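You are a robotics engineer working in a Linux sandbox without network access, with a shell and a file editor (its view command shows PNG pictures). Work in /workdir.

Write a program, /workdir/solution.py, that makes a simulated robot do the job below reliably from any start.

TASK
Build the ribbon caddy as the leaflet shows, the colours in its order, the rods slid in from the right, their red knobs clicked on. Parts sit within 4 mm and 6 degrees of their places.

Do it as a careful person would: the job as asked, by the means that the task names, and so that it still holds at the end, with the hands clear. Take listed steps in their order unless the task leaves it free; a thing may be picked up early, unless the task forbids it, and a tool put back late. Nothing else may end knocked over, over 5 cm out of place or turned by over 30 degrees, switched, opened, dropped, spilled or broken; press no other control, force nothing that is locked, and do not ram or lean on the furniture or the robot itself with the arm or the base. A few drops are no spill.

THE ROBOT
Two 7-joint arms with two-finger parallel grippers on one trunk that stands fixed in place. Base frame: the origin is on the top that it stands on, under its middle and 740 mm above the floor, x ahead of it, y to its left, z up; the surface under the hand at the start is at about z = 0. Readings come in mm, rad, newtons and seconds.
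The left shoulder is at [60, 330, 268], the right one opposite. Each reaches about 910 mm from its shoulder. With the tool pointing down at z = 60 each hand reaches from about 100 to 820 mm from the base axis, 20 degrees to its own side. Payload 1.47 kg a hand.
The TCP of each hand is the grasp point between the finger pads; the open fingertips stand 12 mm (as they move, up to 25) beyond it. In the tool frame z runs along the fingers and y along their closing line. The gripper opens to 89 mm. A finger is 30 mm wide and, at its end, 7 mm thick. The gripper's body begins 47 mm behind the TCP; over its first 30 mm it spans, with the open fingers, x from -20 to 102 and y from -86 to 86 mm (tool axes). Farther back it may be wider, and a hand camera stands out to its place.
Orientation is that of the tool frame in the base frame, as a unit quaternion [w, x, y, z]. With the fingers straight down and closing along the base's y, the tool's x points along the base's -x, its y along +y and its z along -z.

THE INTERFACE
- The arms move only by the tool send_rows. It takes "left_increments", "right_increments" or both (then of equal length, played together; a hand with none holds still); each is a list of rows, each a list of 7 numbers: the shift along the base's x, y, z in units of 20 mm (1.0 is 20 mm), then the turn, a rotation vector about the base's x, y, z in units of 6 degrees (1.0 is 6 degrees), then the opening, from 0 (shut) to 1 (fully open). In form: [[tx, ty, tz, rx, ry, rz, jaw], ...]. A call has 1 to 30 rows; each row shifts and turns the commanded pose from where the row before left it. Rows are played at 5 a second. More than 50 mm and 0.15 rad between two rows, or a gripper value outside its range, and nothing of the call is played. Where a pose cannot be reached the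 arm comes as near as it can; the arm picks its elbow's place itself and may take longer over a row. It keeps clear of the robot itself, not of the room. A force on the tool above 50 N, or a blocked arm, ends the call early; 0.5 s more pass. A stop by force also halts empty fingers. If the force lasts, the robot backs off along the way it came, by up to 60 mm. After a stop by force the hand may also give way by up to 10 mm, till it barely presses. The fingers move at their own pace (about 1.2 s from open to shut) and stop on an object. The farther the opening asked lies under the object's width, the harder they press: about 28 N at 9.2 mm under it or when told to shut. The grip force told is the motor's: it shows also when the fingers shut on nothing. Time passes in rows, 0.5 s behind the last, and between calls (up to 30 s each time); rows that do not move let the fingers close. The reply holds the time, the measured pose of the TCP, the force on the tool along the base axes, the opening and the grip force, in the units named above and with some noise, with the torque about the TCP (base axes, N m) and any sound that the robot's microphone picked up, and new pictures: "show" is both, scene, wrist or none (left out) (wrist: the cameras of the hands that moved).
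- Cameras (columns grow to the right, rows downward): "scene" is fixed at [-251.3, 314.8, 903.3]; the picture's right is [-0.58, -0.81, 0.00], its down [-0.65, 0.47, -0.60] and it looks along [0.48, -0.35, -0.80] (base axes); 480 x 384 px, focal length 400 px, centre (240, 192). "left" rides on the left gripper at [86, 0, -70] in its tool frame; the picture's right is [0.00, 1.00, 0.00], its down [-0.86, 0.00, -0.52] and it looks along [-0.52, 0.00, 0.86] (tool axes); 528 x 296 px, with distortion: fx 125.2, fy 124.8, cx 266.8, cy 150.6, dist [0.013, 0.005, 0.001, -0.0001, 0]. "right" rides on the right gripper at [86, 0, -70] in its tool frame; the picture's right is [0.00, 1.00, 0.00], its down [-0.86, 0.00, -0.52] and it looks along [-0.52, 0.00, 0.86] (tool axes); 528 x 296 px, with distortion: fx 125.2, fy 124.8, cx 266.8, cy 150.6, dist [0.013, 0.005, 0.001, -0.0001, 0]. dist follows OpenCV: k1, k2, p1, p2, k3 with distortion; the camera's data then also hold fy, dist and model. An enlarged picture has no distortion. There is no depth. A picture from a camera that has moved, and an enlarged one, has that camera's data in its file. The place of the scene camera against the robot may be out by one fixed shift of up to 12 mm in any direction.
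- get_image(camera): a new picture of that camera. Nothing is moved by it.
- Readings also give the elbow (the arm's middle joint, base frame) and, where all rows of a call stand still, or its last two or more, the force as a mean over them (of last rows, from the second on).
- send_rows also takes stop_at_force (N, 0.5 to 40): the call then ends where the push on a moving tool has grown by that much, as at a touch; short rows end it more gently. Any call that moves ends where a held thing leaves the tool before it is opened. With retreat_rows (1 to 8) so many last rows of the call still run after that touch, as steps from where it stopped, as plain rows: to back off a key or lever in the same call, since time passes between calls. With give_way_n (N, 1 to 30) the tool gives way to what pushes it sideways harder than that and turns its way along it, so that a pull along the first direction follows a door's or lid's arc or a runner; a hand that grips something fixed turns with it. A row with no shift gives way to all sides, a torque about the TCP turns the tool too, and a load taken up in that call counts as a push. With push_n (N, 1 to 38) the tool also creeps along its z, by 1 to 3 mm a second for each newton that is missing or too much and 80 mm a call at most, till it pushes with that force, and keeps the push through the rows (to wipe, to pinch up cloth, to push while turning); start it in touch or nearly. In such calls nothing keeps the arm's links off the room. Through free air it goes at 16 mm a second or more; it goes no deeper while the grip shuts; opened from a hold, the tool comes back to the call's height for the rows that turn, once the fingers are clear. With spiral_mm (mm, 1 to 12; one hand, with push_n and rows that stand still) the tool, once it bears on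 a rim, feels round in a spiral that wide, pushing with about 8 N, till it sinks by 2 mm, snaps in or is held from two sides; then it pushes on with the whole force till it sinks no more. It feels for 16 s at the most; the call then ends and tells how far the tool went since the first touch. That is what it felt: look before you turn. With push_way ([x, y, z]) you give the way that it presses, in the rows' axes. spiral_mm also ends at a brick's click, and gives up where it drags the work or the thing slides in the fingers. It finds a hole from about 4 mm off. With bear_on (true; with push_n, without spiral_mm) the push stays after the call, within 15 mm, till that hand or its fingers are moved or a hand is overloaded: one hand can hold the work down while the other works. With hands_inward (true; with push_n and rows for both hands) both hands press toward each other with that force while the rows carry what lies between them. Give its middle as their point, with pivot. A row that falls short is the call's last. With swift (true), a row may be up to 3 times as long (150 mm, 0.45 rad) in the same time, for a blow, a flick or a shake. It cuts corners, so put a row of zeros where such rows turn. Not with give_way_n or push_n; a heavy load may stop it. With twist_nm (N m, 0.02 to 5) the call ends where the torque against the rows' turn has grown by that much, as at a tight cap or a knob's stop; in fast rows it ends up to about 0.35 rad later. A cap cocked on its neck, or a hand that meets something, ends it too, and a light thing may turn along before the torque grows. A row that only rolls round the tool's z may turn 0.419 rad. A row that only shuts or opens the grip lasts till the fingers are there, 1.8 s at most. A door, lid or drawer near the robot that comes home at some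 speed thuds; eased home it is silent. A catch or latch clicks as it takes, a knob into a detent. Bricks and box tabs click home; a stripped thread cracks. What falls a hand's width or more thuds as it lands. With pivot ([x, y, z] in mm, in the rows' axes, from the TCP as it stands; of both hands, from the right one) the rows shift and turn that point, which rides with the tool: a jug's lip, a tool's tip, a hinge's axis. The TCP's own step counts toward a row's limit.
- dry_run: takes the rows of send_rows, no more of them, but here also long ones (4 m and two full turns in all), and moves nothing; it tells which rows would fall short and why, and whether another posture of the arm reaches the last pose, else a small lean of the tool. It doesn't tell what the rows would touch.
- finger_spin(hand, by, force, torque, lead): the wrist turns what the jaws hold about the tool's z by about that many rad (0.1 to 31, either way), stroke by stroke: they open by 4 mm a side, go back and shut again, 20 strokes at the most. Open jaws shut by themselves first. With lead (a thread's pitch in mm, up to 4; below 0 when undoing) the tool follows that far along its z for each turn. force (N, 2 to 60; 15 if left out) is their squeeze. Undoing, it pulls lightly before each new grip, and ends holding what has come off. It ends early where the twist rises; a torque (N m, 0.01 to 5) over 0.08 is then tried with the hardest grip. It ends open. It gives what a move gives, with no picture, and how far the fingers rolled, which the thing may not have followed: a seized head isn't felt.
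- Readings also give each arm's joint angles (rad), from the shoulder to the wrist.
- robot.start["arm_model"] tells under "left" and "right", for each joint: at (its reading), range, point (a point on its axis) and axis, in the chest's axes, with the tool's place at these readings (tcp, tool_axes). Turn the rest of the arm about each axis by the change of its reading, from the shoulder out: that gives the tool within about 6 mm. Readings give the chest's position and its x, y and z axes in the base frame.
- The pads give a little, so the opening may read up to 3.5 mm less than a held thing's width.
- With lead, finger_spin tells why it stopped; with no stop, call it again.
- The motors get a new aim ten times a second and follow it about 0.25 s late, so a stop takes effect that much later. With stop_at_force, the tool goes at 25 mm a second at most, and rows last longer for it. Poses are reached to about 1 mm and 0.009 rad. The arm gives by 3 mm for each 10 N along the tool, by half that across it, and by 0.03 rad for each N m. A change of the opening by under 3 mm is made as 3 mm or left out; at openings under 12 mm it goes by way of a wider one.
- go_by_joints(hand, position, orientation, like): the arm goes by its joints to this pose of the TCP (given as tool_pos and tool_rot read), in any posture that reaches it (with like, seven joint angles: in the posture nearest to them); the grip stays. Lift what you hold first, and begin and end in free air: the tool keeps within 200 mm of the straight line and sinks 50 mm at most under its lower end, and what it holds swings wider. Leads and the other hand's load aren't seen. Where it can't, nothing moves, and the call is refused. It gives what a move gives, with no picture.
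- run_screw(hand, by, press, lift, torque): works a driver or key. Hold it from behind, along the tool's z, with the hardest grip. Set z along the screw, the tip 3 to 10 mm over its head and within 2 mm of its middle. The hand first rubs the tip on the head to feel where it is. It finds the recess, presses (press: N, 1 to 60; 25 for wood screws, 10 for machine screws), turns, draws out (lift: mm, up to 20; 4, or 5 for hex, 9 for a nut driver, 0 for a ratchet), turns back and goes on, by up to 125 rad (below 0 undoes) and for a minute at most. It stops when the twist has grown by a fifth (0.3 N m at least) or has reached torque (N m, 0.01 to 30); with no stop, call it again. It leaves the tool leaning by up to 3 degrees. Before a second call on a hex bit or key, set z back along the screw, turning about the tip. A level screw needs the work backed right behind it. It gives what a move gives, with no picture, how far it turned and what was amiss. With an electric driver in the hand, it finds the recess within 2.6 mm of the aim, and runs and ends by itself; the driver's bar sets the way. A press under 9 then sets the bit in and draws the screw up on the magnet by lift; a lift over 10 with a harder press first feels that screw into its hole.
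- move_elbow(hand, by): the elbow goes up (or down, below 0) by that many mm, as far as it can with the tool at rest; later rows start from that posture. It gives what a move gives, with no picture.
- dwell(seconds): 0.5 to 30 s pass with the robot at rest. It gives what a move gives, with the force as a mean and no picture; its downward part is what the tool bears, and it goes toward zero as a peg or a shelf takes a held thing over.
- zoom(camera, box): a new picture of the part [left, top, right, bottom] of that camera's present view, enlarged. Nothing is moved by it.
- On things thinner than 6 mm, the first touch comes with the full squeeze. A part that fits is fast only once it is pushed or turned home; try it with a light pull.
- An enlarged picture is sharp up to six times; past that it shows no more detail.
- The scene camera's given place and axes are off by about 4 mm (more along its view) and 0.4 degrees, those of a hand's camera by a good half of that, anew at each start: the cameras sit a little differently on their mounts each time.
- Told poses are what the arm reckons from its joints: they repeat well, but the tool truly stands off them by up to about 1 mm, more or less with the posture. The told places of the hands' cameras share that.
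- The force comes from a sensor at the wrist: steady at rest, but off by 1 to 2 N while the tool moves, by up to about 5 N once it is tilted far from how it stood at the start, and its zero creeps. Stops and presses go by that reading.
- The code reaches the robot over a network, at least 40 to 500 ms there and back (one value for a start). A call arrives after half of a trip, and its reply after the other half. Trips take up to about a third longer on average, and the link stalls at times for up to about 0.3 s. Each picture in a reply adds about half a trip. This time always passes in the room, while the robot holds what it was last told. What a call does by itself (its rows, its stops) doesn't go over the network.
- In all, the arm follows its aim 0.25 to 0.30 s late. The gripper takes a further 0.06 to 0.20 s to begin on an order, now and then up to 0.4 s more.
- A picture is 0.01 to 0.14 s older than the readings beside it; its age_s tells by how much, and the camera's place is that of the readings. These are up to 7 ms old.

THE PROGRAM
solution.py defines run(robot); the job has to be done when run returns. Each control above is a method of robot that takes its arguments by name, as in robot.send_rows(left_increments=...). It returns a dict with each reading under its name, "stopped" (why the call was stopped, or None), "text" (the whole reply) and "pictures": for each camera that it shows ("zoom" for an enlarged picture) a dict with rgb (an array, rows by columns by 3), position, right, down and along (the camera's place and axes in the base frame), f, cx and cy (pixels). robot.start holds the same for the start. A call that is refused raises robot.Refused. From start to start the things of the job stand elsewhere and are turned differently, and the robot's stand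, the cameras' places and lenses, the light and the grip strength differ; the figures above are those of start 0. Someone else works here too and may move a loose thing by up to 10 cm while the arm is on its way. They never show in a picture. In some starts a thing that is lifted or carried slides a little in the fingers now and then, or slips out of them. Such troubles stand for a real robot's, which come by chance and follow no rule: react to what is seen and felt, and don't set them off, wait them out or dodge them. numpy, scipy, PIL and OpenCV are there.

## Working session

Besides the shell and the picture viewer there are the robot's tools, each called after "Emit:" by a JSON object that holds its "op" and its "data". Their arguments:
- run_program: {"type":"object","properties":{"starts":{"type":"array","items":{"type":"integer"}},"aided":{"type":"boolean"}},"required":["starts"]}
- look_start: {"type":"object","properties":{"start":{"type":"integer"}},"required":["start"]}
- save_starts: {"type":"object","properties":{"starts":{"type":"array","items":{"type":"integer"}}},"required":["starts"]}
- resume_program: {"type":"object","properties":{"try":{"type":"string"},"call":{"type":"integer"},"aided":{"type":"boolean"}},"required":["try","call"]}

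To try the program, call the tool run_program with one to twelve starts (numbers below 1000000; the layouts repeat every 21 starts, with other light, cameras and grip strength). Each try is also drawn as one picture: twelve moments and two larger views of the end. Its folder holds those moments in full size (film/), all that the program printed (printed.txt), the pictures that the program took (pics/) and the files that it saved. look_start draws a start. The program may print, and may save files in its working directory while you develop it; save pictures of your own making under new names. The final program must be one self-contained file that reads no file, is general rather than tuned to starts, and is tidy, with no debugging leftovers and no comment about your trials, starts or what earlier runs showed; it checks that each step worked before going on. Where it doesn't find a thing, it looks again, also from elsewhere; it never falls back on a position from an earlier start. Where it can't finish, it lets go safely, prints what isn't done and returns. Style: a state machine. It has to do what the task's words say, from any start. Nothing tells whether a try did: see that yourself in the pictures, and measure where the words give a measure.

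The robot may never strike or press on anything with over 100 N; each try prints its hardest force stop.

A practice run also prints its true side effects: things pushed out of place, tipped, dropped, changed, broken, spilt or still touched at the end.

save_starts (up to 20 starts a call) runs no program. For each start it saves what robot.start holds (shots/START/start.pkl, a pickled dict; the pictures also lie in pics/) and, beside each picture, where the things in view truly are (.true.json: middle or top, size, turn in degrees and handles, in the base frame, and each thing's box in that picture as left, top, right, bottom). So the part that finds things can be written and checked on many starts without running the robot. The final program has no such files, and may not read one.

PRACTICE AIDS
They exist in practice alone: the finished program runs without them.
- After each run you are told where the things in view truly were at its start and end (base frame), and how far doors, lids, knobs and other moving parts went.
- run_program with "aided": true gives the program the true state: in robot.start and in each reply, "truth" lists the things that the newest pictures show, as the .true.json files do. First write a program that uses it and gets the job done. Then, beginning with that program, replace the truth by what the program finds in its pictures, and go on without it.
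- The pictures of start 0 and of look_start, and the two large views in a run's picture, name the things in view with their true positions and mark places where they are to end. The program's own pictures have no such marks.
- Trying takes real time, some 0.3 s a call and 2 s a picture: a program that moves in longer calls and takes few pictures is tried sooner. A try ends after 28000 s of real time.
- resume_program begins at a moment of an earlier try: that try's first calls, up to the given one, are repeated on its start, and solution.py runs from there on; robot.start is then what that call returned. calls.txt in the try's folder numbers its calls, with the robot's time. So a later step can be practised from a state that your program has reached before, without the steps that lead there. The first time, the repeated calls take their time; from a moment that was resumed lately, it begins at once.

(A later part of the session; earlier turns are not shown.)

```bash
cd /workdir && ls && wc -l src/* && cat dev/cfg.txt && cat build.py && cat dev/trace.py
```

```text
build.py
dev
mont.py
pics
runs
shots
solution.py
src
start0
   100 src/10_geom.py
   152 src/20_kin.py
   153 src/30_shapes.py
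   266 src/40_view.py
   108 src/45_find.py
   232 src/50_arm.py
   147 src/55_room.py
   165 src/60_parts.py
   201 src/65_eyes.py
   230 src/70_plan.py
   394 src/80_job.py
  2148 total
dict()
import glob,sys
s=''.join(open(f).read() for f in sorted(glob.glob('/workdir/src/*.py')))
open('/workdir/dev/sol.py','w').write(s)
if len(sys.argv)>1:
    if sys.argv[1]!='final': s+='\n\n'+'\n\n'.join(open(f).read() for f in sys.argv[1:])
    open('/workdir/solution.py','w').write(s.rstrip()+'\n')
import pickle,time,os,sys,traceback,io
np.set_printoptions(precision=2,suppress=True,linewidth=200)
CFG=eval(open('/workdir/dev/cfg.txt').read())
LOG=open('log.txt','w',buffering=1);N=[0];CALLS=[0];LAST={}
def log(*a): print(*a,file=LOG)
def tw(T): return np.r_[T[:3,3],np.degrees(rotvec_between(np.eye(4),T))]
def dbg(view,things,others,name):
    k=2;im=cv2.resize(view.rgb[...,::-1],None,fx=k,fy=k,interpolation=cv2.INTER_CUBIC)
    for t in things:
        P,px,n,sc=view.outline(t,[o for o in others if o is not t])
        if not len(P): continue
        out=view.edges(px,n,np.maximum(2/sc,2),t.edge_colour)
        for p,o,s in zip(px,out,sc):
            c=(255,0,255) if np.isnan(o) else (0,255,0) if abs(o*s)<0.3+0.5*s else (0,0,255)
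            cv2.circle(im,tuple(np.round(((p+.5)*k-.5)*16).astype(int)),18,c,-1,cv2.LINE_AA,4)
    N[0]+=1;cv2.imwrite('d%03d.jpg'%N[0],im)
    pickle.dump(dict(tint=view.arm.table_tint,grippers=[(a.width,g.pose) for a,g in zip((view.arm,view.arm.other),view.grippers)],rgb=view.rgb,camera=view.camera,f=view.focal,c=view.centre,things=[(t.name,t.colour,t.pose) for t in things]),open('d%03d.pkl'%N[0],'wb'))
    return N[0]
class Spy:
    def __init__(s,r): s.r=r;s.start=r.start;s.Refused=r.Refused
    def __getattr__(s,n):
        def f(**k):
            try: r=getattr(s.r,n)(**k)
            except s.Refused as e:
                log("   REFUSED",n,e,k.get("like") and np.array(k["like"]));raise
            CALLS[0]+=1
            if r.get('truth'): LAST['truth']=r['truth']
            if 'time_s' in r: LAST['t']=r['time_s']
            odd=[l for l in r['text'].split('\n') if l and not l.startswith(('time_s','left_','right_','chest','left joints','right joints','every row','stopped in row'))] if n!='zoom' else []
            st=r['stopped'] if r['stopped'] and 'as much as was asked' not in r['stopped'] else ''
            if odd or st: log('   TEXT',CALLS[0],n,st,odd)
            return r
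        return f
def wrapm(cls,name,after):
    old=getattr(cls,name)
    def f(self,*a,**k):
        g=after(self,*a,**k);next(g)
        try: r=old(self,*a,**k)
        except Exception as e:
            try: g.send(e)
            except StopIteration: pass
            raise
        try: g.send(r)
        except StopIteration: pass
        return r
    setattr(cls,name,f)
def t_feel(a,target,force,*x,**k):
    r=yield
    log('   feel',a.side,force,'N short',r if isinstance(r,Exception) else round(r,1),'off',tw(inverse(target)@a.pose),'F',a.force,'w',a.width)
wrapm(Arm,'feel',t_feel)
_fit=fit
def fit(doubts,views,*a,**k):
    r=_fit(doubts,views,*a,**k);LAST['fit']=r;return r
def t_confirm(e,part,views,*x,**k):
    view=views[0];old=part.pose;r=yield
    log('   confirm',part.name,'%.2f fill %.2f'%(LAST['fit'].get(part,-1),fill(part,[view],e.in_sight())),tw(inverse(old)@part.pose),'d',dbg(view,[part],e.in_sight(),''))
wrapm(Eyes,'confirm',t_confirm)
def t_measure(e,part,base,doubt,views,*x,**k):
    op,ob=part.pose,base.pose;r=yield
    r=LAST['fit']
    log('   measure base %.2f'%r.get(base,-1),tw(inverse(ob)@base.pose),'part %.2f fill %.2f'%(r.get(part,-1),fill(part,views,e.in_sight())),tw(inverse(op)@part.pose),'rel',place(inverse(base.pose)@part.pose),'d',[dbg(v,[base,part],e.in_sight(),'') for v in views])
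wrapm(Eyes,'measure',t_measure)
def t_cfind(c,t,st,*x,**k):
    shape,colour=t.shape,t.name;r=yield
    if not isinstance(r,Exception): log('   find',colour,len(c.views),' | '.join('%.2f %s s%d'%(m,apply(p,shape.middle).round(),t.kind.stances.index(q)) for m,p,q in r))
wrapm(Chart,'find',t_cfind)
def t_slide(e,arm,views):
    old=arm.load.pose;t0=time.process_time();r=yield
    if time.process_time()-t0>1.5: log('   slide search cpu %.0f'%(time.process_time()-t0),tw(inverse(old)@arm.load.pose))
wrapm(Eyes,'follow_slide',t_slide)
G=globals()
class P(pickle.Pickler):
    def persistent_id(s,o):
        if isinstance(o,Spy): return 'robot'
        if isinstance(o,(Kind,Shape)) or (isinstance(o,type) and G.get(o.__name__) is o and o is not Rotation):
            for k,v in G.items():
                if v is o: return k
        if isinstance(o,Grip):
            for k,v in G.items():
                if isinstance(v,Kind) and o in v.grips: return '%s.grips[%d]'%(k,v.grips.index(o))
        if isinstance(o,State): return 'State.'+o.name
def restore(f,robot):
    class U(pickle.Unpickler):
        def persistent_load(s,p): return robot if p=='robot' else eval(p,G)
    return U(open(f,'rb')).load()
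def run(robot):
    robot=Spy(robot)
    if robot.start['time_s']>1:
        job,state,CALLS[0]=restore(CFG['resume'],robot)
        for a in job.room.arms: a._read(robot.start)
        CALLS[0]=CFG.get('call',CALLS[0])
    else:
        job,state=Job(robot),State.SURVEY
        if CFG.get('seats'): job.seats=[job.seats[i] for i in CFG['seats']]
    if 'hook' in G: hook(job,robot)
    while state is not State.DONE:
        if state.name in CFG.get('dump',('CHOOSE','FIND_PARTS','RECOVER','CLICK_KNOB','PUSH_ROD','ALIGN')):
            v=job.eyes.views
            if state.name not in('FIND_PARTS','RECOVER'): job.eyes.views=[]
            try: P(open('s%04d_%s.pkl'%(CALLS[0],state.name),'wb')).dump((job,state,CALLS[0]))
            except Exception as e: log('nodump',e)
            job.eyes.views=v
        if state.name==CFG.get('stop'): break
        t0=time.process_time();log('[%d %.0fs] %s'%(CALLS[0],LAST.get('t',0),state.name));sb=job.setback
        new=job.step(state)
        if job.setback is not sb: log('  !!',state.name,job.setback)
        if time.process_time()-t0>5: log('   cpu %.0f'%(time.process_time()-t0))
        p=job.plan
        if new is State.APPROACH:
            log('  PLAN',p.part.name,p.part.middle().round(),'->',getattr(p.goal,'name','spot'),place(p.goal.pose).round(),p.arm.side,'grip',p.part.kind.grips.index(p.grip),'slant %.0f/%.0f'%(slant(p.grasp()),slant(p.goal.pose@p.last_turn@p.grip.pose)),p.pick_postures[-1],p.put_postures[-1])
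        if state is State.VERIFY and p and LAST.get('truth') and p.part.pose is not None:
            t=min(LAST['truth'],key=lambda t:np.linalg.norm(t['centre']-p.part.middle()));log('   truth',t['name'],t['centre']-p.part.middle(),t['yaw'],t['tilt'])
        if state is State.FIND_PARTS and not os.path.exists('layout.pkl'): pickle.dump(((job.eyes.low[1]+job.eyes.high[1])/2,[(t.kind.name,t.colour,t.pose) for t in [job.base]+job.parts]),open('layout.pkl','wb'))
        state=new
    log('END',CALLS[0],LAST.get('t'),'missing',[s.name for s in job.open_seats()])

_li=Lost.__init__
Lost.__init__=lambda s,p,*h: _li(s,p,*h) if h else Setback.__init__(s,p)
```

```bash
cd /workdir && cat src/80_job.py
```

```text
# ---------------------------------------------------------------------------
# The job, as a state machine
# ---------------------------------------------------------------------------

class State(enum.Enum):
    """Each state is carried out by the method of Job with its name, which gives the next state."""

    SURVEY = enum.auto()
    CALIBRATE = enum.auto()
    FIND_PARTS = enum.auto()
    CHOOSE = enum.auto()
    CHOOSE_SITE = enum.auto()
    APPROACH = enum.auto()
    GRASP = enum.auto()
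    CARRY = enum.auto()
    SET_DOWN = enum.auto()
    ALIGN = enum.auto()
    LOWER = enum.auto()
    SLIDE_ROD = enum.auto()
    PUSH_ROD = enum.auto()
    FIT_KNOB = enum.auto()
    CLICK_KNOB = enum.auto()
    VERIFY = enum.auto()
    INSPECT = enum.auto()
    RECOVER = enum.auto()
    FINISH = enum.auto()
    DONE = enum.auto()


class Job:
    PATIENCE, PATIENCE_IN_ALL = 8, 40  # setbacks over one part, and over the whole job
    TOLERANCE = 3.5, 5.5  # mm, degrees

    def __init__(self, robot):
        self.room = Room(robot)
        self.eyes, self.planner = Eyes(self.room), Planner(self.room)
        self.base = Part(BASES, "oak")
        self.seats = leaflet_seats(self.base)
        self.parts = [Part(seat.kind, seat.colour) for seat in self.seats]
        self.room.things += [self.base, *self.parts, *(part.holder for part in self.parts)]
        self.is_calibrated = self.knows_table = self.base_is_set = False
        self.plan = self.setback = None
        self.setbacks = self.setbacks_in_all = 0

    def step(self, state):
        try:
            return getattr(self, state.name.lower())()
        except Setback as setback:
            print(f"{state.name}: {setback}")
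            self.setback = setback
            self.knows_table &= not isinstance(setback, Lost)
            return State.RECOVER

    def open_seats(self):
        return [seat for seat in self.seats if all(part.seat is not seat for part in self.parts)]

    def candidates(self, seat):
        """The loose parts that suit the seat, nearest first."""
        parts = [part for part in self.parts if (part.kind, part.colour) == (seat.kind, seat.colour) and not part.seat]
        return sorted(parts, key=lambda part: (not seat.has_entered(part), distance(part.pose, seat.pose)))

    def is_threaded(self, part):
        """Whether the part is a rod in the caddy or is held by one, so that it cannot be lifted out."""
        if part.seat and part.kind in (PANELS, REELS):
            return any(rod.kind is RODS and self.is_threaded(rod) and part.gap(moved_balls(rod.pose, ROD.balls)) < 0
                       for rod in self.parts)
        return part.pose is not None and any(seat.kind is part.kind and seat.has_entered(part) for seat in self.seats)

    def is_weary(self, beyond=0):
        return self.setbacks > self.PATIENCE + beyond or self.setbacks_in_all > self.PATIENCE_IN_ALL + beyond

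    # -- Taking stock ---------------------------------------------------------

    def survey(self):
        """Picture the table and find the base on it."""
        eyes, base = self.eyes, self.base
        eyes.survey()
        if not self.room.furniture:
            eyes.find_furniture()
        chart = eyes.chart(eyes.views)
        if base not in self.room.loads() and not eyes.is_still_there(base, chart):
            if not eyes.find(base, chart):
                raise Lost(base, "was not found")
            base.pose = max((base.pose @ half for half in HALF_TURNS), key=lambda pose: pose[0, 1])
            self.base_is_set = any(part.seat for part in self.parts)
        return State.FIND_PARTS if self.is_calibrated else State.CALIBRATE

    def calibrate(self):
        self.eyes.calibrate(self.base)
        self.is_calibrated = True
        return State.FIND_PARTS

    def find_parts(self):
        """Find each part that is not, or no longer, where it was believed to be."""
        chart = self.eyes.chart(self.eyes.views)
        free = [part for part in self.parts if part not in self.room.loads() and not self.is_threaded(part)]
        missing = [part for part in free if not self.eyes.is_still_there(part, chart)]
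        for part in missing:
            part.pose = None
        for part in sorted(missing, key=lambda part: (part.colour == "black", part.kind is KNOBS)):
            self.eyes.find(part, chart)
        for part in missing:
            if part.pose is None:
                raise Lost(part, "was not found")
        self.knows_table = True
        return State.CHOOSE

    # -- Deciding -------------------------------------------------------------

    def choose(self):
        """Plan the next step of the leaflet."""
        planner, seats = self.planner, self.open_seats()
        self.plan = None
        for arm in self.room.arms:
            if arm.load:
                grip_anew = (self.setbacks % (2 if arm.load.kind is KNOBS else 3) == 0 or self.is_weary()
                             or arm.load not in self.candidates(seats[0]))
                self.plan = (not grip_anew and planner.onward(arm, seats[0])) or planner.put_down(arm)
                if not self.plan:
                    raise Setback(f"there is no place to put the {arm.load.name}")
                return State.CARRY
        if not seats:
            return State.INSPECT
        if self.is_weary():
            return State.FINISH
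        if not self.base_is_set:
            return State.CHOOSE_SITE
        seat, parts = seats[0], self.candidates(seats[0])
        if seat.has_entered(parts[0]):
            return State.PUSH_ROD if seat.kind is RODS else State.CLICK_KNOB
        self.plan = planner.first_move(parts, seat)
        if not self.plan:
            raise Lost(seat, "cannot be gripped as it lies")
        return State.APPROACH

    def choose_site(self):
        """Plan to stand the base with its label towards the robot, unless it stands well as it is."""
        planner, base, options = self.planner, self.base, []
        self.eyes.read_label(base)
        for site in planner.sites(base):
            plan = None if site.pose is base.pose else planner.plan(base, site)
            if plan or site.pose is base.pose:
                options.append((self.rehearse(site), plan))
                if not options[-1][0]:
                    break
        if not options:
            raise Lost(base, "cannot be turned to face the robot")
        self.plan = min(options, key=lambda option: option[0])[1]
        self.base_is_set = not self.plan
        return State.APPROACH if self.plan else State.CHOOSE

    def rehearse(self, site):
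        """How many steps would be left undone with the base at this site, as tried in thought."""
        present, self.base.pose = self.base.pose, site.pose
        for seat in self.seats:
            plan = self.planner.first_move(self.candidates(seat), seat)
            if not plan:
                break
            plan.part.seat = seat
        undone, self.base.pose = len(self.open_seats()), present
        for part in self.parts:
            part.seat = None
        return undone

    # -- Fetching a part ------------------------------------------------------

    def approach(self):
        """Go over the part and see that it is still there."""
        plan, arm, part = self.plan, self.plan.arm, self.plan.part
        self.room.travel(arm, plan.pick_postures[0], plan.pick_postures)
        arm.set_opening(plan.grip.opening)
        self.eyes.confirm(part, [arm.look(part.corners(), 1.3)], 7)
        arm.move(between(plan.hover(), plan.grasp(), 0.5))
        self.eyes.confirm(part, [arm.look(part.corners(), 1.2)], 3)
        return State.GRASP

    def grasp(self):
        plan, arm, part = self.plan, self.plan.arm, self.plan.part
        hover = plan.hover()
        if arm.feel(plan.grasp(), 8, 25) > 2.5:
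            raise Lost(part, "could not be reached by the fingers")
        arm.set_opening(0)
        if abs(arm.width - plan.grip.width + 1) > 3:
            raise Lost(part, "was not gripped")
        part.in_hand, part.grip, arm.load = inverse(arm.pose) @ part.pose @ plan.first_turn, plan.grip, part
        arm.move(part.kind.lift @ arm.pose, 40)
        arm.move(hover)
        return State.CARRY

    def carry(self):
        plan = self.plan
        self.room.travel(plan.arm, plan.put_postures[0], plan.put_postures)
        return State.SET_DOWN if isinstance(plan.goal, Spot) else State.ALIGN

    def set_down(self):
        """Put the load on the table."""
        plan, arm, part = self.plan, self.plan.arm, self.plan.part
        arm.move(plan.tool(45))
        if arm.feel(plan.tool(-12), 11 if part is self.base else 5, 15) > 12 + 20:
            raise Lost(part, "met something above the table")
        arm.let_go(plan.goal.pose)
        self.eyes.confirm(part, [arm.look(part.corners(), 1.3)], 7)
        self.base_is_set = True
        return State.CHOOSE

    # -- Putting it in --------------------------------------------------------

    def align(self):
        """Bring the load before its seat, and measure where the two truly are."""
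        plan, arm, part, base, eyes = self.plan, self.plan.arm, self.plan.part, self.base, self.eyes
        entry = plan.tool(plan.goal.run + 8 * (part.kind in (PANELS, REELS)))
        watchers = [arm]
        if part.kind is not REELS:
            azimuths = [(heading(entry[:3, 1]) + off, abs(abs(wrap(off, 180)) - 20)) for off in range(0, 360, 20)]
            places = around(azimuths, ((170, 140), (150, 190), (230, 180), (300, 240)))
            leading = apply(entry @ part.in_hand, part.kind.leading)
            watchers.append(eyes.go_and_see(leading, places, arm.other, plan.put_postures))
        eyes.confirm(base, [watchers[-1].look(base.corners(), 1.1)], 7)
        if arm.feel(entry, 6, 25) > 3:
            raise Lost(part, "met something on the way to its seat")
        views = []
        for watcher in watchers:
            views.append(watcher.look(np.vstack([part.corners(), base.corners()]), 1.05))
            if part.kind in (REELS, KNOBS) or part.kind is RODS and watcher is not arm:
                detail = apply(part.pose, part.kind.leading) + block((-30, 30), (-30, 30), (-30, 30))
                views.append(watcher.look(detail, 1.0, views[-1].offset))
        believed = part.pose
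        eyes.follow_slide(arm, views)
        if not eyes.measure(part, base, slide_doubt(part, 4.0), views):
            raise Setback(f"the {part.name} is not seen clearly before its seat")
        part.in_hand = inverse(arm.pose) @ part.pose
        if distance(believed, part.pose) > 4.5 or angle_between(believed, part.pose) > 4:
            raise Setback(f"the {part.name} has slid in the fingers")
        return {RODS: State.SLIDE_ROD, KNOBS: State.FIT_KNOB}.get(part.kind, State.LOWER)

    def lower(self):
        """Lower a panel, reel or bar into its seat."""
        plan, arm, part, seat = self.plan, self.plan.arm, self.plan.part, self.plan.goal
        arm.settle(plan.tool(seat.run - 8))
        arm.feel(plan.tool(-4), 5, 12)
        for _ in range(3):
            if seat.shortfall(part) > 3.5:
                arm.search(seat.way)
                arm.ease(-seat.way)
        short = seat.shortfall(part)
        if short > 3.5:
            raise Setback(f"the {part.name} stopped {short:.0f} mm short")
        arm.let_go(seat.pose)
        return State.VERIFY

    def slide_rod(self):
        """Lead a rod in until the caddy bears it."""
        plan, arm, rod, seat = self.plan, self.plan.arm, self.plan.part, self.plan.goal
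        arm.settle(plan.dipped(252))
        arm.thread([plan.dipped(back) for back in np.linspace(252, 85, 8)], 4)
        short = seat.shortfall(rod)
        if short > 125:
            arm.thread([plan.dipped(back) for back in np.linspace(short, seat.run, 6)], 15)
            raise Setback(f"the rod stopped {short:.0f} mm short")
        arm.let_go(shift(-short * seat.way) @ seat.pose)
        return State.PUSH_ROD

    def push_rod(self):
        """Push the rod home with the shut fingers: loose, it finds its own way through the last holes."""
        seat = self.open_seats()[0]
        rod = self.candidates(seat)[0]
        self.plan = push = next((push for arm in self.room.arms[::-1] for push in self.planner.pushes(rod, seat, arm)), None)
        arm = self.get_behind(push)
        arm.thread([between(arm.pose, push.home, share) for share in np.linspace(0, 1, 4)], 4)
        short = (place(push.home) - place(arm.pose)) @ seat.way
        rod.pose = shift(-short * seat.way) @ seat.pose
        arm.withdraw(-seat.way)
        if short > 3:
            raise Setback(f"the rod stopped {short:.0f} mm short")
        return State.VERIFY

    def fit_knob(self):
        """Stick a knob on the tip of its rod, with the other hand behind the rod's head."""
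        plan, arm, knob, seat = self.plan, self.plan.arm, self.plan.part, self.plan.goal
        backing = self.planner.backing(self.rod_of(seat), plan, plan.put_postures[1:])
        backer = self.get_behind(backing)
        backer.feel(shift(-1.5 * seat.way) @ backing.home, 4, 12)
        high = shift(0, 0, 0.4)  # the rod can give upwards, but not downwards
        arm.settle(high @ plan.tool(20))
        arm.feel(high @ plan.tool(0), 10, 10)
        short = seat.shortfall(knob)
        arm.ease(-seat.way)
        backer.withdraw(seat.way)
        if short > 8:
            arm.move(plan.tool(seat.run), 30)
            raise Setback("the knob missed the rod")
        arm.let_go(shift(-short * seat.way) @ seat.pose)
        return State.CLICK_KNOB

    def click_knob(self):
        """Press knob and rod together between the shut fingers of both hands, which push harder than a grip holds."""
        planner, seat = self.planner, self.open_seats()[0]
        knob, backing = self.candidates(seat)[0], None
        for self.plan in planner.pushes(knob, seat, self.room.left):
            backing = planner.backing(self.rod_of(seat), self.plan, self.plan.postures)
            if backing:
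                break
        if not backing:
            raise Setback("the hands cannot get at both ends of the rod")
        self.room.travel(self.plan.arm, self.plan.postures[0])
        backer, arm = self.get_behind(backing), self.get_behind(self.plan)
        backer.feel(shift(-1.5 * seat.way) @ backing.home, 4, 12)
        arm.clicked = False
        arm.press_against_other(seat.way, 32)
        arm.withdraw(-seat.way)
        backer.withdraw(seat.way)
        if not arm.clicked:
            raise Setback("the knob did not click")
        knob.pose = seat.pose
        return State.VERIFY

    def rod_of(self, knob_seat):
        return next(part for part in self.parts if part.kind is RODS and part.seat.point[1] == knob_seat.point[1])

    def get_behind(self, push):
        """Bring the shut fingers to where the push begins; gives their arm."""
        if not push:
            raise Setback("no hand can get behind the rod")
        self.room.travel(push.arm, push.postures[0], push.postures)
        push.arm.set_opening(0)
        if push.arm.feel(push.behind, 5, 25) > 2.5:
            raise Setback(f"the fingers did not get behind the {push.part.name}")
        return push.arm

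    # -- Checking -------------------------------------------------------------

    def sits_well(self, part, seat, views):
        part.pose = seat.pose
        seen = self.eyes.measure(part, self.base, level_doubt(part, 2.0, 1.5, 2.0), views)
        return seen and all(np.less(seat.misfit(part), self.TOLERANCE))

    def verify(self):
        """See that the part sits in its seat; if a first look leaves a doubt, from two more sides."""
        arm, part, seat = self.plan.arm, self.plan.part, self.plan.goal
        views = [arm.look(self.base.corners(), 1.05)]
        views.append(arm.look(part.corners(), 1.2, views[0].offset))
        if not self.sits_well(part, seat, views):
            views = self.eyes.close_views(apply(seat.pose, part.shape.middle), 180)
            if not self.sits_well(part, seat, views):
                raise Lost(part, "does not sit in its seat")
        part.seat, self.setbacks = seat, 0
        return State.CHOOSE

    def inspect(self):
        """Look the finished caddy over from both its ends."""
        self.plan, views = None, []
        for end in (0, 180):
            azimuths = [(heading(self.base.pose[:3, 0]) + end + off, abs(off)) for off in (0, 25, -25, 50, -50)]
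            arm = self.eyes.go_and_see(self.base.corners(), around(azimuths, ((150, 250), (110, 290))))
            views.append(arm.look(np.vstack([part.corners() for part in (self.base, *self.parts)]), 1.05))
        for part in self.parts:
            seat = part.seat
            if not self.sits_well(part, seat, views):
                print(f"The {seat.name} no longer seems to sit well.")
            part.seat = seat
        return State.FINISH

    # -- Setbacks, and the end ------------------------------------------------

    def recover(self):
        """Get the hands clear, then look again or plan anew."""
        self.setbacks, self.setbacks_in_all = self.setbacks + 1, self.setbacks_in_all + 1
        if self.is_weary(beyond=3):
            return State.FINISH
        if self.plan:
            self.planner.failed[self.plan.choice()] += self.setback.blame
        for arm in self.room.arms:
            arm.get_clear()
        return State.CHOOSE if self.knows_table else State.SURVEY

    def finish(self):
        """Leave the hands empty and clear of the work, and tell what is not done."""
        for arm in self.room.arms:
            try:
                if arm.load:
                    arm.feel(shift(0, 0, -arm.load.lowest() - 10) @ arm.pose, 10, 25)
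                    arm.let_go(arm.load.pose)
                self.room.travel(arm, arm.parked)
            except Setback as setback:
                print(f"FINISH: {setback}")
        missing = ", ".join(seat.name for seat in self.open_seats())
        print(f"Not done: {missing}." if missing else "The ribbon caddy is built.")
        return State.DONE


def run(robot):
    job, state = Job(robot), State.SURVEY
    while state is not State.DONE:
        state = job.step(state)
```

```bash
cd /workdir && python3 build.py dev/trace.py && (timeout 550 python3 dev/fake.py 16 > /tmp/fake16.txt 2>&1 &) ; cat src/65_eyes.py src/70_plan.py
```

```text
# ---------------------------------------------------------------------------
# Looking: the survey of the table, the search for parts and close measurements
# ---------------------------------------------------------------------------

def around(azimuths, ranges):
    """Places for a camera relative to what it looks at, each with a cost: azimuths come with theirs."""
    return [(cost + (out + up) / 10, apply(turn(Z, azimuth), (out, 0, up)))
            for azimuth, cost in azimuths for out, up in ranges]


class Eyes:
    """Takes the hands' cameras to where they see best, and tells from their pictures where the parts are."""

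    SURE, LIKELY, DOUBTFUL = 0.6, 0.4, 0.15
    STATIONS = ((230, 570), (400, 440), (290, 310), (190, 170), (400, 130), (240, 20))

    def __init__(self, room):
        self.room, self.views, self.surveys = room, [], 0
        self.low, self.high = np.array([-70.0, -860]), np.array([760.0, 860])
        upright = turn(Y, -90)
        self.screens = [Thing("post", POST, pose=upright)]
        self.screens += [Thing("column", COLUMN, pose=shift(*arm.kinematics.shoulder[:2]) @ upright)
                         for arm in room.arms]

    def in_sight(self):
        """What may hide a part."""
        return self.screens + [thing for thing in self.room.known() if thing.colour]

    def chart(self, views, point=None, size=0.0):
        if point is None:
            return Chart(views, self.low, self.high, self.screens)
        return Chart(views, np.maximum(point[:2] - size, self.low), np.minimum(point[:2] + size, self.high),
                     self.screens)

    def go_and_see(self, points, places, watcher=None, then=()):
        """Take a free hand to the cheapest of the places from which it sees the points; gives that arm.

        A watcher keeps clear of the postures in then, which the other arm is about to take.
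        """
        room, point, options = self.room, np.mean(points, axis=0), []
        for arm in [watcher] if watcher else [arm for arm in room.arms if not arm.load]:
            blinds = self.screens + [arm.other.gripper()]
            for cost, offset in places:
                if any(blind.hit(point + offset, np.array(points)).min() < 0.85 for blind in blinds):
                    continue
                for yaw in range(0, 360, 30):
                    tool = tool_down(*(point + offset), heading(offset) + yaw) @ shift(-place(arm.told_mount))
                    middle, *ends = arm.pixels([point, *points], tool) / arm.picture_size - 0.5
                    to_fingers = unit(-offset) @ unit(place(tool) - point - offset)
                    if np.abs(middle).max() < 0.36 and middle[1] < 0.05 and np.abs(ends).max() < 0.44:
                        options.append((cost + 150 * max(to_fingers - 0.6, 0) + 100 * max(-0.2 - middle[1], 0)
                                        + (distance(tool, arm.pose) + angle_between(tool, arm.pose)) / 40, arm, tool))
        for _, arm, tool in sorted(options, key=lambda option: option[0]):
            joints = next(arm.kinematics.postures(tool), None) if room.gap(moved_balls(
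                tool, hand_balls(arm.width))) > room.TRAVEL_GAP else None
            others = [arm.other.joints, *then] if watcher else [arm.other.parked]
            if joints is None or min(room.own_slack(arm, joints, arm.width),
                                     *(room.mutual_slack(arm, joints, other) for other in others)) < 5:
                continue
            if not watcher or room.route(arm, joints):
                room.travel(arm, joints)
                arm.rest()
                return arm
        raise Setback("no hand can get to a place to look from")

    def survey(self):
        """Picture the whole table from above, each hand its own side, and each time from other places."""
        room, self.views = self.room, []
        aside = apply(turn(Z, 110 * self.surveys), (35 * (self.surveys > 0), 0, 0))[:2]
        self.surveys += 1
        for arm in room.arms:
            out = arm.outward
            for x, y in [(360, 690), *np.add(self.STATIONS, aside)]:
                postures = room.reach(arm, [tool_down(x, out * (y - 86), 370, out * 90)], arm.width)
                if postures and (not arm.load or room.route(arm, postures[0])):
                    room.travel(arm, postures[0])
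                    arm.rest()
                    self.views.append(arm.look([(x, out * (y + 125), 0), (x, out * (y - 350), 0)], 1.0))
                    self.views[-1].grippers += [Thing("load", load.shape, pose=load.pose) for load in room.loads()]
            inner = [table_tint(view.rgb)[:2] for view in self.views
                     if view.arm is arm and abs(view.camera[1, 3]) < 450]
            arm.table_tint = np.median(inner, axis=0) if inner else arm.table_tint

    def find_furniture(self):
        """Find the table's ends and the leaflet, to keep both the search and the hands off them."""
        chart = self.chart(self.views)
        table = chart.layer("table", 0) > 0.4
        xs, ys = chart.grid[table.mean(1) > 0.15, 0, 0], chart.grid[0, table.mean(0) > 0.25, 1]
        if not len(xs) or not len(ys):
            raise Setback("the table was not recognised")
        self.low, self.high = np.array([xs.min(), ys.min()]), np.array([xs.max() - 100, ys.max()])
        self.room.furniture = [Thing("beyond the table", BEYOND_TABLE, pose=shift(0, y))
                               for y in (ys.min() - 470, ys.max() + 430)]
        self.room.furniture.append(Thing("wall", WALL, pose=shift(xs.max() - 10, 0)))
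        paper = (chart.layer("cream", 8) > 0.4) & (chart.grid[..., 0] > 420)
        paper &= (chart.grid[..., 1] > ys.min() + 100) & (chart.grid[..., 1] < ys.max() - 100)
        labels, count = ndimage.label(ndimage.binary_closing(ndimage.binary_opening(paper, iterations=2), iterations=4))
        if count:
            cells = chart.grid[labels == 1 + np.bincount(labels.ravel())[1:].argmax()]
            front = cells[cells[:, 0] < cells[:, 0].min() + 50]
            pose = shift(front[:, 0].min(), (front[:, 1].min() + front[:, 1].max()) / 2)
            self.screens.append(Thing("leaflet", LEAFLET, pose=pose))
            self.room.furniture.append(self.screens[-1])

    def calibrate(self, base):
        """Learn how the cameras sit on their mounts, by turning each above the base."""
        room, views = self.room, []
        for arm in room.arms[::-1]:
            azimuth = heading(base.middle() - arm.kinematics.shoulder)
            for yaw in (135, 45, -45, -135):
                postures = room.reach(arm, [tool_down(*base.middle()[:2], 230, azimuth + arm.outward * yaw)], arm.width)
                if postures:
                    room.travel(arm, postures[0])
                    arm.rest()
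                    views.append(arm.look(base.corners(), 1.08))
        mounts = [arm.mount for arm in room.arms]
        if fit({base: level_doubt(base, across=0)}, views, self.in_sight(), 8, mounts)[base] < 0.8:
            for mount in mounts:
                mount.pose = np.eye(4)
            raise Lost(base, "was not where it had been seen")

    def read_label(self, base):
        """Make the base's front the long side that bears the red label."""
        for half in sorted(HALF_TURNS, key=lambda half: (base.pose @ half)[0, 1]):
            pose = base.pose @ half
            front = heading(-pose[:3, 1])
            azimuths = [(front + off, abs(off)) for off in range(-60, 61, 20)]
            places = around(azimuths, ((150, 200), (90, 200), (200, 260)))
            try:
                arm = self.go_and_see(apply(pose, [(0, -95, 14)]), places)
            except Setback:
                continue
            label = apply(pose, block(np.linspace(-20, 20, 15), (-95,), np.linspace(10.5, 17.5, 5)))
            view = arm.look(label, 2.0)
            if view.likeness(view.sample(view.project(label)[0][None]), "label").mean() > 0.3:
                base.pose = pose
                return
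        raise Lost(base, "shows no label")

    def close_views(self, point, size):
        """Two pictures of what lies within this size of a point, from above and from opposite sides."""
        views, azimuths = [], [(azimuth, 0) for azimuth in range(0, 360, 45)]
        for _ in range(2):
            arm = self.go_and_see([point], around(azimuths, ((50, 240), (120, 260), (200, 300))))
            views.append(arm.look([point + apply(turn(Z, angle), size * X) for angle in range(0, 360, 30)], 1.0))
            seen_from = heading(place(views[0].camera) - point)
            azimuths = [(seen_from + 180 + off, abs(off) / 4) for off in range(-120, 121, 30)]
        return views

    def is_still_there(self, part, chart):
        """Whether the survey shows the part where it is believed to be."""
        if part.seat:
            surface = [view.surface(part, self.in_sight()) for view in chart.nearest_views(part.middle())]
            return sum(map(len, surface)) < 30 or np.concatenate(surface).mean() > self.DOUBTFUL
        enough = self.LIKELY if part.kind is BASES else self.SURE
        return part.pose is not None and chart.merit(part, self.in_sight(), 5) >= enough

    def find(self, part, chart):
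        """Find the part in the survey, looking more closely at doubtful places; tells whether it was found."""
        stances, size = part.kind.stances, part.shape.radius + 70
        for tried in [stances] if part.grip else [stances[:1], stances[1:]]:
            for merit, pose, stance in chart.find(part, tried, 2, self.in_sight()):
                if self.DOUBTFUL < merit and (merit < self.SURE or len(tried) > 1):
                    point = apply(pose, part.shape.middle)
                    closer = self.chart(self.close_views(point, size), point, size)
                    merit, pose, stance = max(closer.find(part, stances, 1, self.in_sight(), [(pose, stance)]),
                                              default=(0, None, None))
                if merit >= self.LIKELY:
                    part.pose = pose
                    if stance.holder and not part.grip:
                        part.holder.pose = pose
                    return True
        return False

    def confirm(self, part, views, reach):
        """Fit a part that should be resting in view, within twice the reach of where it is believed to be."""
        others, steps = self.in_sight(), (0, 2 * reach, -2 * reach)
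        guesses = [shift(x, y) @ part.pose for x in steps for y in steps]
        share = best_fit(part, level_doubt(part, reach), guesses, views, others, reach)
        if share < 0.6 or fill(part, views, others) < 0.2:
            raise Lost(part, "is not where it had been seen")

    def follow_slide(self, arm, views):
        """Fit the arm's load roughly; it may have slid or turned between the pads."""
        part = arm.load
        guesses = [arm.pose @ shift(along, 0, down) @ turn(Y, angle) @ part.in_hand
                   for angle in ((0, 9, -9) if part.turn_shows() else (0,))
                   for along in (0, 9, -9) for down in (0, 9, 18, -9)]
        best_fit(part, slide_doubt(part, 6.0), guesses, views, self.in_sight(), 7)

    def measure(self, part, base, doubt, views):
        """Fit the part and the base in the same pictures, so that the errors of the arms drop out.

        Tells whether the part was seen.
        """
        offsets = list(dict.fromkeys(view.offset for view in views))[1:]
        base.pose = flat_pose(*place(base.pose)[:2], heading(base.pose[:3, 0]))
        shares = fit({base: level_doubt(base, 2.0, 0.7, 0.15), part: doubt}, views, self.in_sight(), 5.0, offsets)
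        return min(shares.values()) > 0.55 and fill(part, views, self.in_sight()) > 0.25


# ---------------------------------------------------------------------------
# Planning: which hand takes a part, by which grip, and where it can be put
# ---------------------------------------------------------------------------

class Plan:
    """One hand's move of one part: the grip, as turned at either end, and the postures on the way in there."""

    def __init__(self, part, goal, arm, grip, turns, postures):
        self.part, self.goal, self.arm, self.grip = part, goal, arm, grip
        self.first_turn, self.last_turn = (part.kind.turns[k] for k in turns)
        self.pick_postures, self.put_postures = postures
        self.choices = (part, arm, grip, turns[0]), (goal, arm, grip, turns[1])

    def choice(self):
        """The choice that is to blame if the plan fails now."""
        return self.choices[self.arm.load is self.part]

    def grasp(self):
        return self.part.pose @ self.first_turn @ self.grip.pose

    def hover(self):
        high, low = (place(self.arm.kinematics.tool_pose(self.pick_postures[k])) for k in (0, -1))
        return shift(high - low) @ self.grasp()

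    def tool(self, back):
        """The tool's pose that has the held part this far short of its goal."""
        return shift(-back * self.goal.way) @ self.goal.pose @ self.last_turn @ inverse(self.part.in_hand)

    def dipped(self, back):
        """The same for a rod, with its tip low: one that rubs the top of a reel's bore drags the reel askew."""
        hole = self.goal.pose @ shift(-6, 0)
        dip = np.degrees(2.3 / max(239 - back, 90))
        return hole @ turn(Y, -dip) @ inverse(hole) @ self.tool(back)


class Push:
    """How a hand's shut fingers come behind a rod or knob and push it towards its seat."""

    def __init__(self, part, seat, arm, attitude):
        self.part, self.goal, self.arm, self.attitude, self.postures = part, seat, arm, attitude, None
        lean, roll, flip = attitude
        way = seat.way
        tool = turn(Z, heading(way)) @ turn(X, roll) @ turn(Y, -lean) @ tool_down(0, 0, 0, 180 * flip)
        side = -1 if flip else 1
        corner, spot = apply(tool, [(15 * side, 0, fingertip(0)), (12 * side, 0, fingertip(0) - 5)])
        end = min(apply(seat.pose, part.shape.corners * X), key=way.dot)
        self.home = shift(end - spot + way * ((spot - corner) @ way)) @ tool
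        self.behind = shift(-(max(seat.shortfall(part), 0) + 10) * way) @ self.home
        self.hover = hover_over(self.behind, 80)

    def choice(self):
        return self.part, self.arm, self.attitude


class Holds:
    """The ways in which these arms may hold a part at one pose. Each is tried out once, when it is first asked for."""

    MOST_SLANT = 66.0

    def __init__(self, part, pose, arms, try_out):
        self.pose, self.arms, self.try_out, self.tried = pose, arms, try_out, {}
        self.tools = {grip: {k: pose @ one @ grip.pose for k, one in enumerate(part.kind.turns)
                             if slant(pose @ one @ grip.pose) < self.MOST_SLANT} for grip in part.kind.grips}

    def costs(self, arm, grip):
        """For each turn of the part, how awkward the grip is; those known to fail are left out."""
        stretch = abs(np.linalg.norm((place(self.pose) - arm.kinematics.shoulder)[:2]) - 380) / 20
        return [(stretch + slant(tool), k) for k, tool in self.tools[grip].items()
                if self.tried.get((arm, grip, k), True)]

    def postures(self, arm, grip, k):
        if (arm, grip, k) not in self.tried:
            self.tried[arm, grip, k] = self.try_out(arm, grip, self.tools[grip][k])
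        return self.tried[arm, grip, k]

    def exist(self):
        options = [(cost, arm, grip, k) for grip in self.tools for arm in self.arms for cost, k in self.costs(arm, grip)]
        return any(self.postures(*option[1:]) for option in sorted(options, key=lambda option: option[0]))


class Planner:
    def __init__(self, room):
        self.room = room
        self.failed = collections.Counter()

    def pick_postures(self, part, arm, grip, tool):
        for backwards in (0.5, 2.0) if slant(tool) > 20 else (0.5,):
            hover = hover_over(tool, max(CARRY_HEIGHT - part.lowest(), 60), backwards)
            poses = [between(hover, tool, share) for share in (0, 0.5, 0.8, 1)]
            fits = all(self.room.hand_fits(pose, grip.opening, [part]) for pose in poses[::-1])
            postures = fits and self.room.reach(arm, [*poses[:2], part.kind.lift @ tool, tool], grip.opening)
            if postures:
                return postures
        return None

    def put_postures(self, part, goal, arm, grip, tool):
        entry = shift(-goal.run * goal.way) @ tool
        lowest = apply(shift(-goal.run * goal.way) @ goal.pose, part.shape.corners)[:, 2].min()
        poses = [shift(0, 0, CARRY_HEIGHT + 8 - lowest) @ entry]
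        poses += [between(entry, tool, share) for share in np.linspace(0, 1, 2 + int(goal.run / 70))]
        fits = all(self.room.hand_fits(pose, grip.width + 5, [part], part.kind is BARS) for pose in poses[::-1])
        return self.room.reach(arm, poses, grip.width + 5) if fits else None

    def strain(self, arm, postures, width):
        """A cost for postures that are near a limit, hold the elbow out or leave little room."""
        joints, slack = postures[-1], min(self.room.own_slack(arm, joints, width) for joints in postures)
        return (10 * abs(joints[2]) + 30 * max(abs(joints[6]) - 2.4, 0) + 60 * max(joints[3] - 2.9, 0)
                + 8 * max(11 - slack, 0))

    def picks(self, part):
        return Holds(part, part.pose, self.room.arms, functools.partial(self.pick_postures, part))

    def puts(self, part, goal):
        """A knob goes on by the left hand, since the right one has to hold the rod against it."""
        arms = [self.room.left] if isinstance(goal, Seat) and goal.kind is KNOBS else self.room.arms
        return Holds(part, goal.pose, arms, functools.partial(self.put_postures, part, goal))

    def plan(self, part, goal, picks=None, puts=None):
        """The easiest plan that takes the part to the goal in one grip, or None."""
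        picks, puts = picks or self.picks(part), puts or self.puts(part, goal)
        options = [(grip.penalty + first_cost + 1.2 * last_cost + self.failed[part, arm, grip, first]
                    + self.failed[goal, arm, grip, last], arm, grip, first, last)
                   for grip in part.kind.grips for arm in puts.arms
                   for (first_cost, first), (last_cost, last) in itertools.product(picks.costs(arm, grip),
                                                                                   puts.costs(arm, grip))]
        best, least = None, np.inf
        for cost, arm, grip, first, last in sorted(options, key=lambda option: option[0]):
            if cost < least and puts.postures(arm, grip, last) and picks.postures(arm, grip, first):
                postures = picks.postures(arm, grip, first), puts.postures(arm, grip, last)
                cost += sum(self.strain(arm, end, grip.opening) for end in postures)
                cost += 2 * abs(postures[0][-1][6] - postures[1][-1][6])
                if cost < least:
                    best, least = Plan(part, goal, arm, grip, (first, last), postures), cost
        return best

    def onward(self, arm, goal):
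        """A plan that takes the arm's load to the goal as it is held now, or None."""
        part = arm.load
        tools = [goal.pose @ one @ inverse(part.in_hand) for one in part.kind.turns]
        for k in np.argsort([slant(tool) + angle_between(tool, arm.pose) / 4 + self.failed[goal, arm, part.grip, k]
                             for k, tool in enumerate(tools)]):
            postures = slant(tools[k]) < Holds.MOST_SLANT and self.put_postures(part, goal, arm, part.grip, tools[k])
            if postures:
                return Plan(part, goal, arm, part.grip, (k, k), (None, postures))
        return None

    def pushes(self, part, seat, arm):
        """The ways, easiest first, in which this arm can push a rod or knob home."""
        def cost(attitude):
            return attitude[0] + 1.2 * abs(attitude[1]) + self.failed[part, arm, attitude]

        for attitude in sorted(itertools.product((0, 15, 30, 45, 60), LEANS, (1, 0)), key=cost):
            push = Push(part, seat, arm, attitude)
            poses = [push.hover, push.behind, push.home]
            if all(self.room.hand_fits(pose, 0, [part]) for pose in poses):
                push.postures = self.room.reach(arm, poses, 0)
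                if push.postures:
                    yield push

    def backing(self, rod, plan, postures):
        """How the free hand can hold the rod while the plan's arm goes through these postures, or None."""
        backer = plan.arm.other
        return next((push for push in self.pushes(rod, rod.seat, backer)
                     if all(self.room.mutual_slack(backer, own, other) > 0
                            for own in push.postures for other in postures)), None)

    def free_spots(self, part, poses, gap):
        """Those of the poses at which the part would stand clear of all else, each with the room around it."""
        for pose in poses:
            balls = moved_balls(pose, part.shape.balls)
            if self.room.gap(balls[::12], [part], table=False) > gap:
                room = self.room.gap(balls, [part], table=False)
                if room > gap:
                    yield pose, room

    def sites(self, base):
        """Where to build, best first: the label towards the robot, within easy reach of both hands."""
        def cost(pose, room):
            x, y, _ = place(pose)
            rod_line = apply(pose, np.linspace((-260, -ROW, 0), (400, -ROW, 0), 30))
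            cramp = sum(max(170 - np.linalg.norm((rod_line - arm.kinematics.shoulder)[:, :2], axis=1).min(), 0) ** 2
                        for arm in self.room.arms)
            return (abs(x - 345) / 3 + abs(y - 20) / 8 + abs(wrap(heading(pose[:3, 1]))) + 2 * max(35 - room, 0)
                    + cramp / 10 + 35 * (pose is not base.pose))

        poses = [flat_pose(x, y, yaw) for x in range(215, 400, 10) for y in range(-220, 241, 10)
                 for yaw in (-105, -97, -90, -83, -75, -65)]
        if abs(heading(base.pose[:3, 1])) < 20 and base.lowest() < 10:
            poses.append(base.pose)
        sites = []
        for pose, _ in sorted(self.free_spots(base, poses, 6), key=lambda spot: cost(*spot)):
            if all(distance(pose, site.pose) + 2 * angle_between(pose, site.pose) > 18 for site in sites):
                sites.append(Spot(pose))
            if len(sites) == 15:
                break
        return sites

    def resting_spots(self, part, stance):
        """Free places on the table for the part in this stance, those that both hands reach easily first."""
        poses = [flat_pose(x, y, yaw) @ stance.centred(part.shape)
                 for x in range(150, 480, 30) for y in range(-400, 401, 30) for yaw in (0, 90)]
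        spots = sorted(self.free_spots(part, poses, 30), key=lambda spot: np.linalg.norm(
            apply(spot[0], part.shape.middle) - (380, 100, 0)) - 3 * min(spot[1], 70))
        return [Spot(pose) for pose, _ in spots[:40]]

    def relay(self, part, seat):
        """A plan that puts the part down where one grip can take it on to its seat, or None."""
        present, picks, puts = part.pose, self.picks(part), self.puts(part, seat)
        for stance in part.kind.stances if puts.exist() and picks.exist() else ():
            for spot in [] if stance.holder else self.resting_spots(part, stance):
                part.pose = spot.pose
                onward = self.plan(part, seat, puts=puts)
                part.pose = present
                plan = onward and self.plan(part, spot, picks=picks)
                if plan:
                    return plan
        return None

    def first_move(self, parts, seat):
        """A plan that takes one of the parts to the seat, or else to a place on the way there, or None."""
        return next(filter(None, (make(part, seat) for make in (self.plan, self.relay) for part in parts)), None)

    def put_down(self, arm):
        """A plan that puts the arm's load on the table, or None."""
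        part = arm.load
        spots = self.sites(part) if part.kind is BASES else (
            spot for stance in part.kind.stances if not stance.holder for spot in self.resting_spots(part, stance))
        return next(filter(None, (self.onward(arm, spot) for spot in spots)), None)
```

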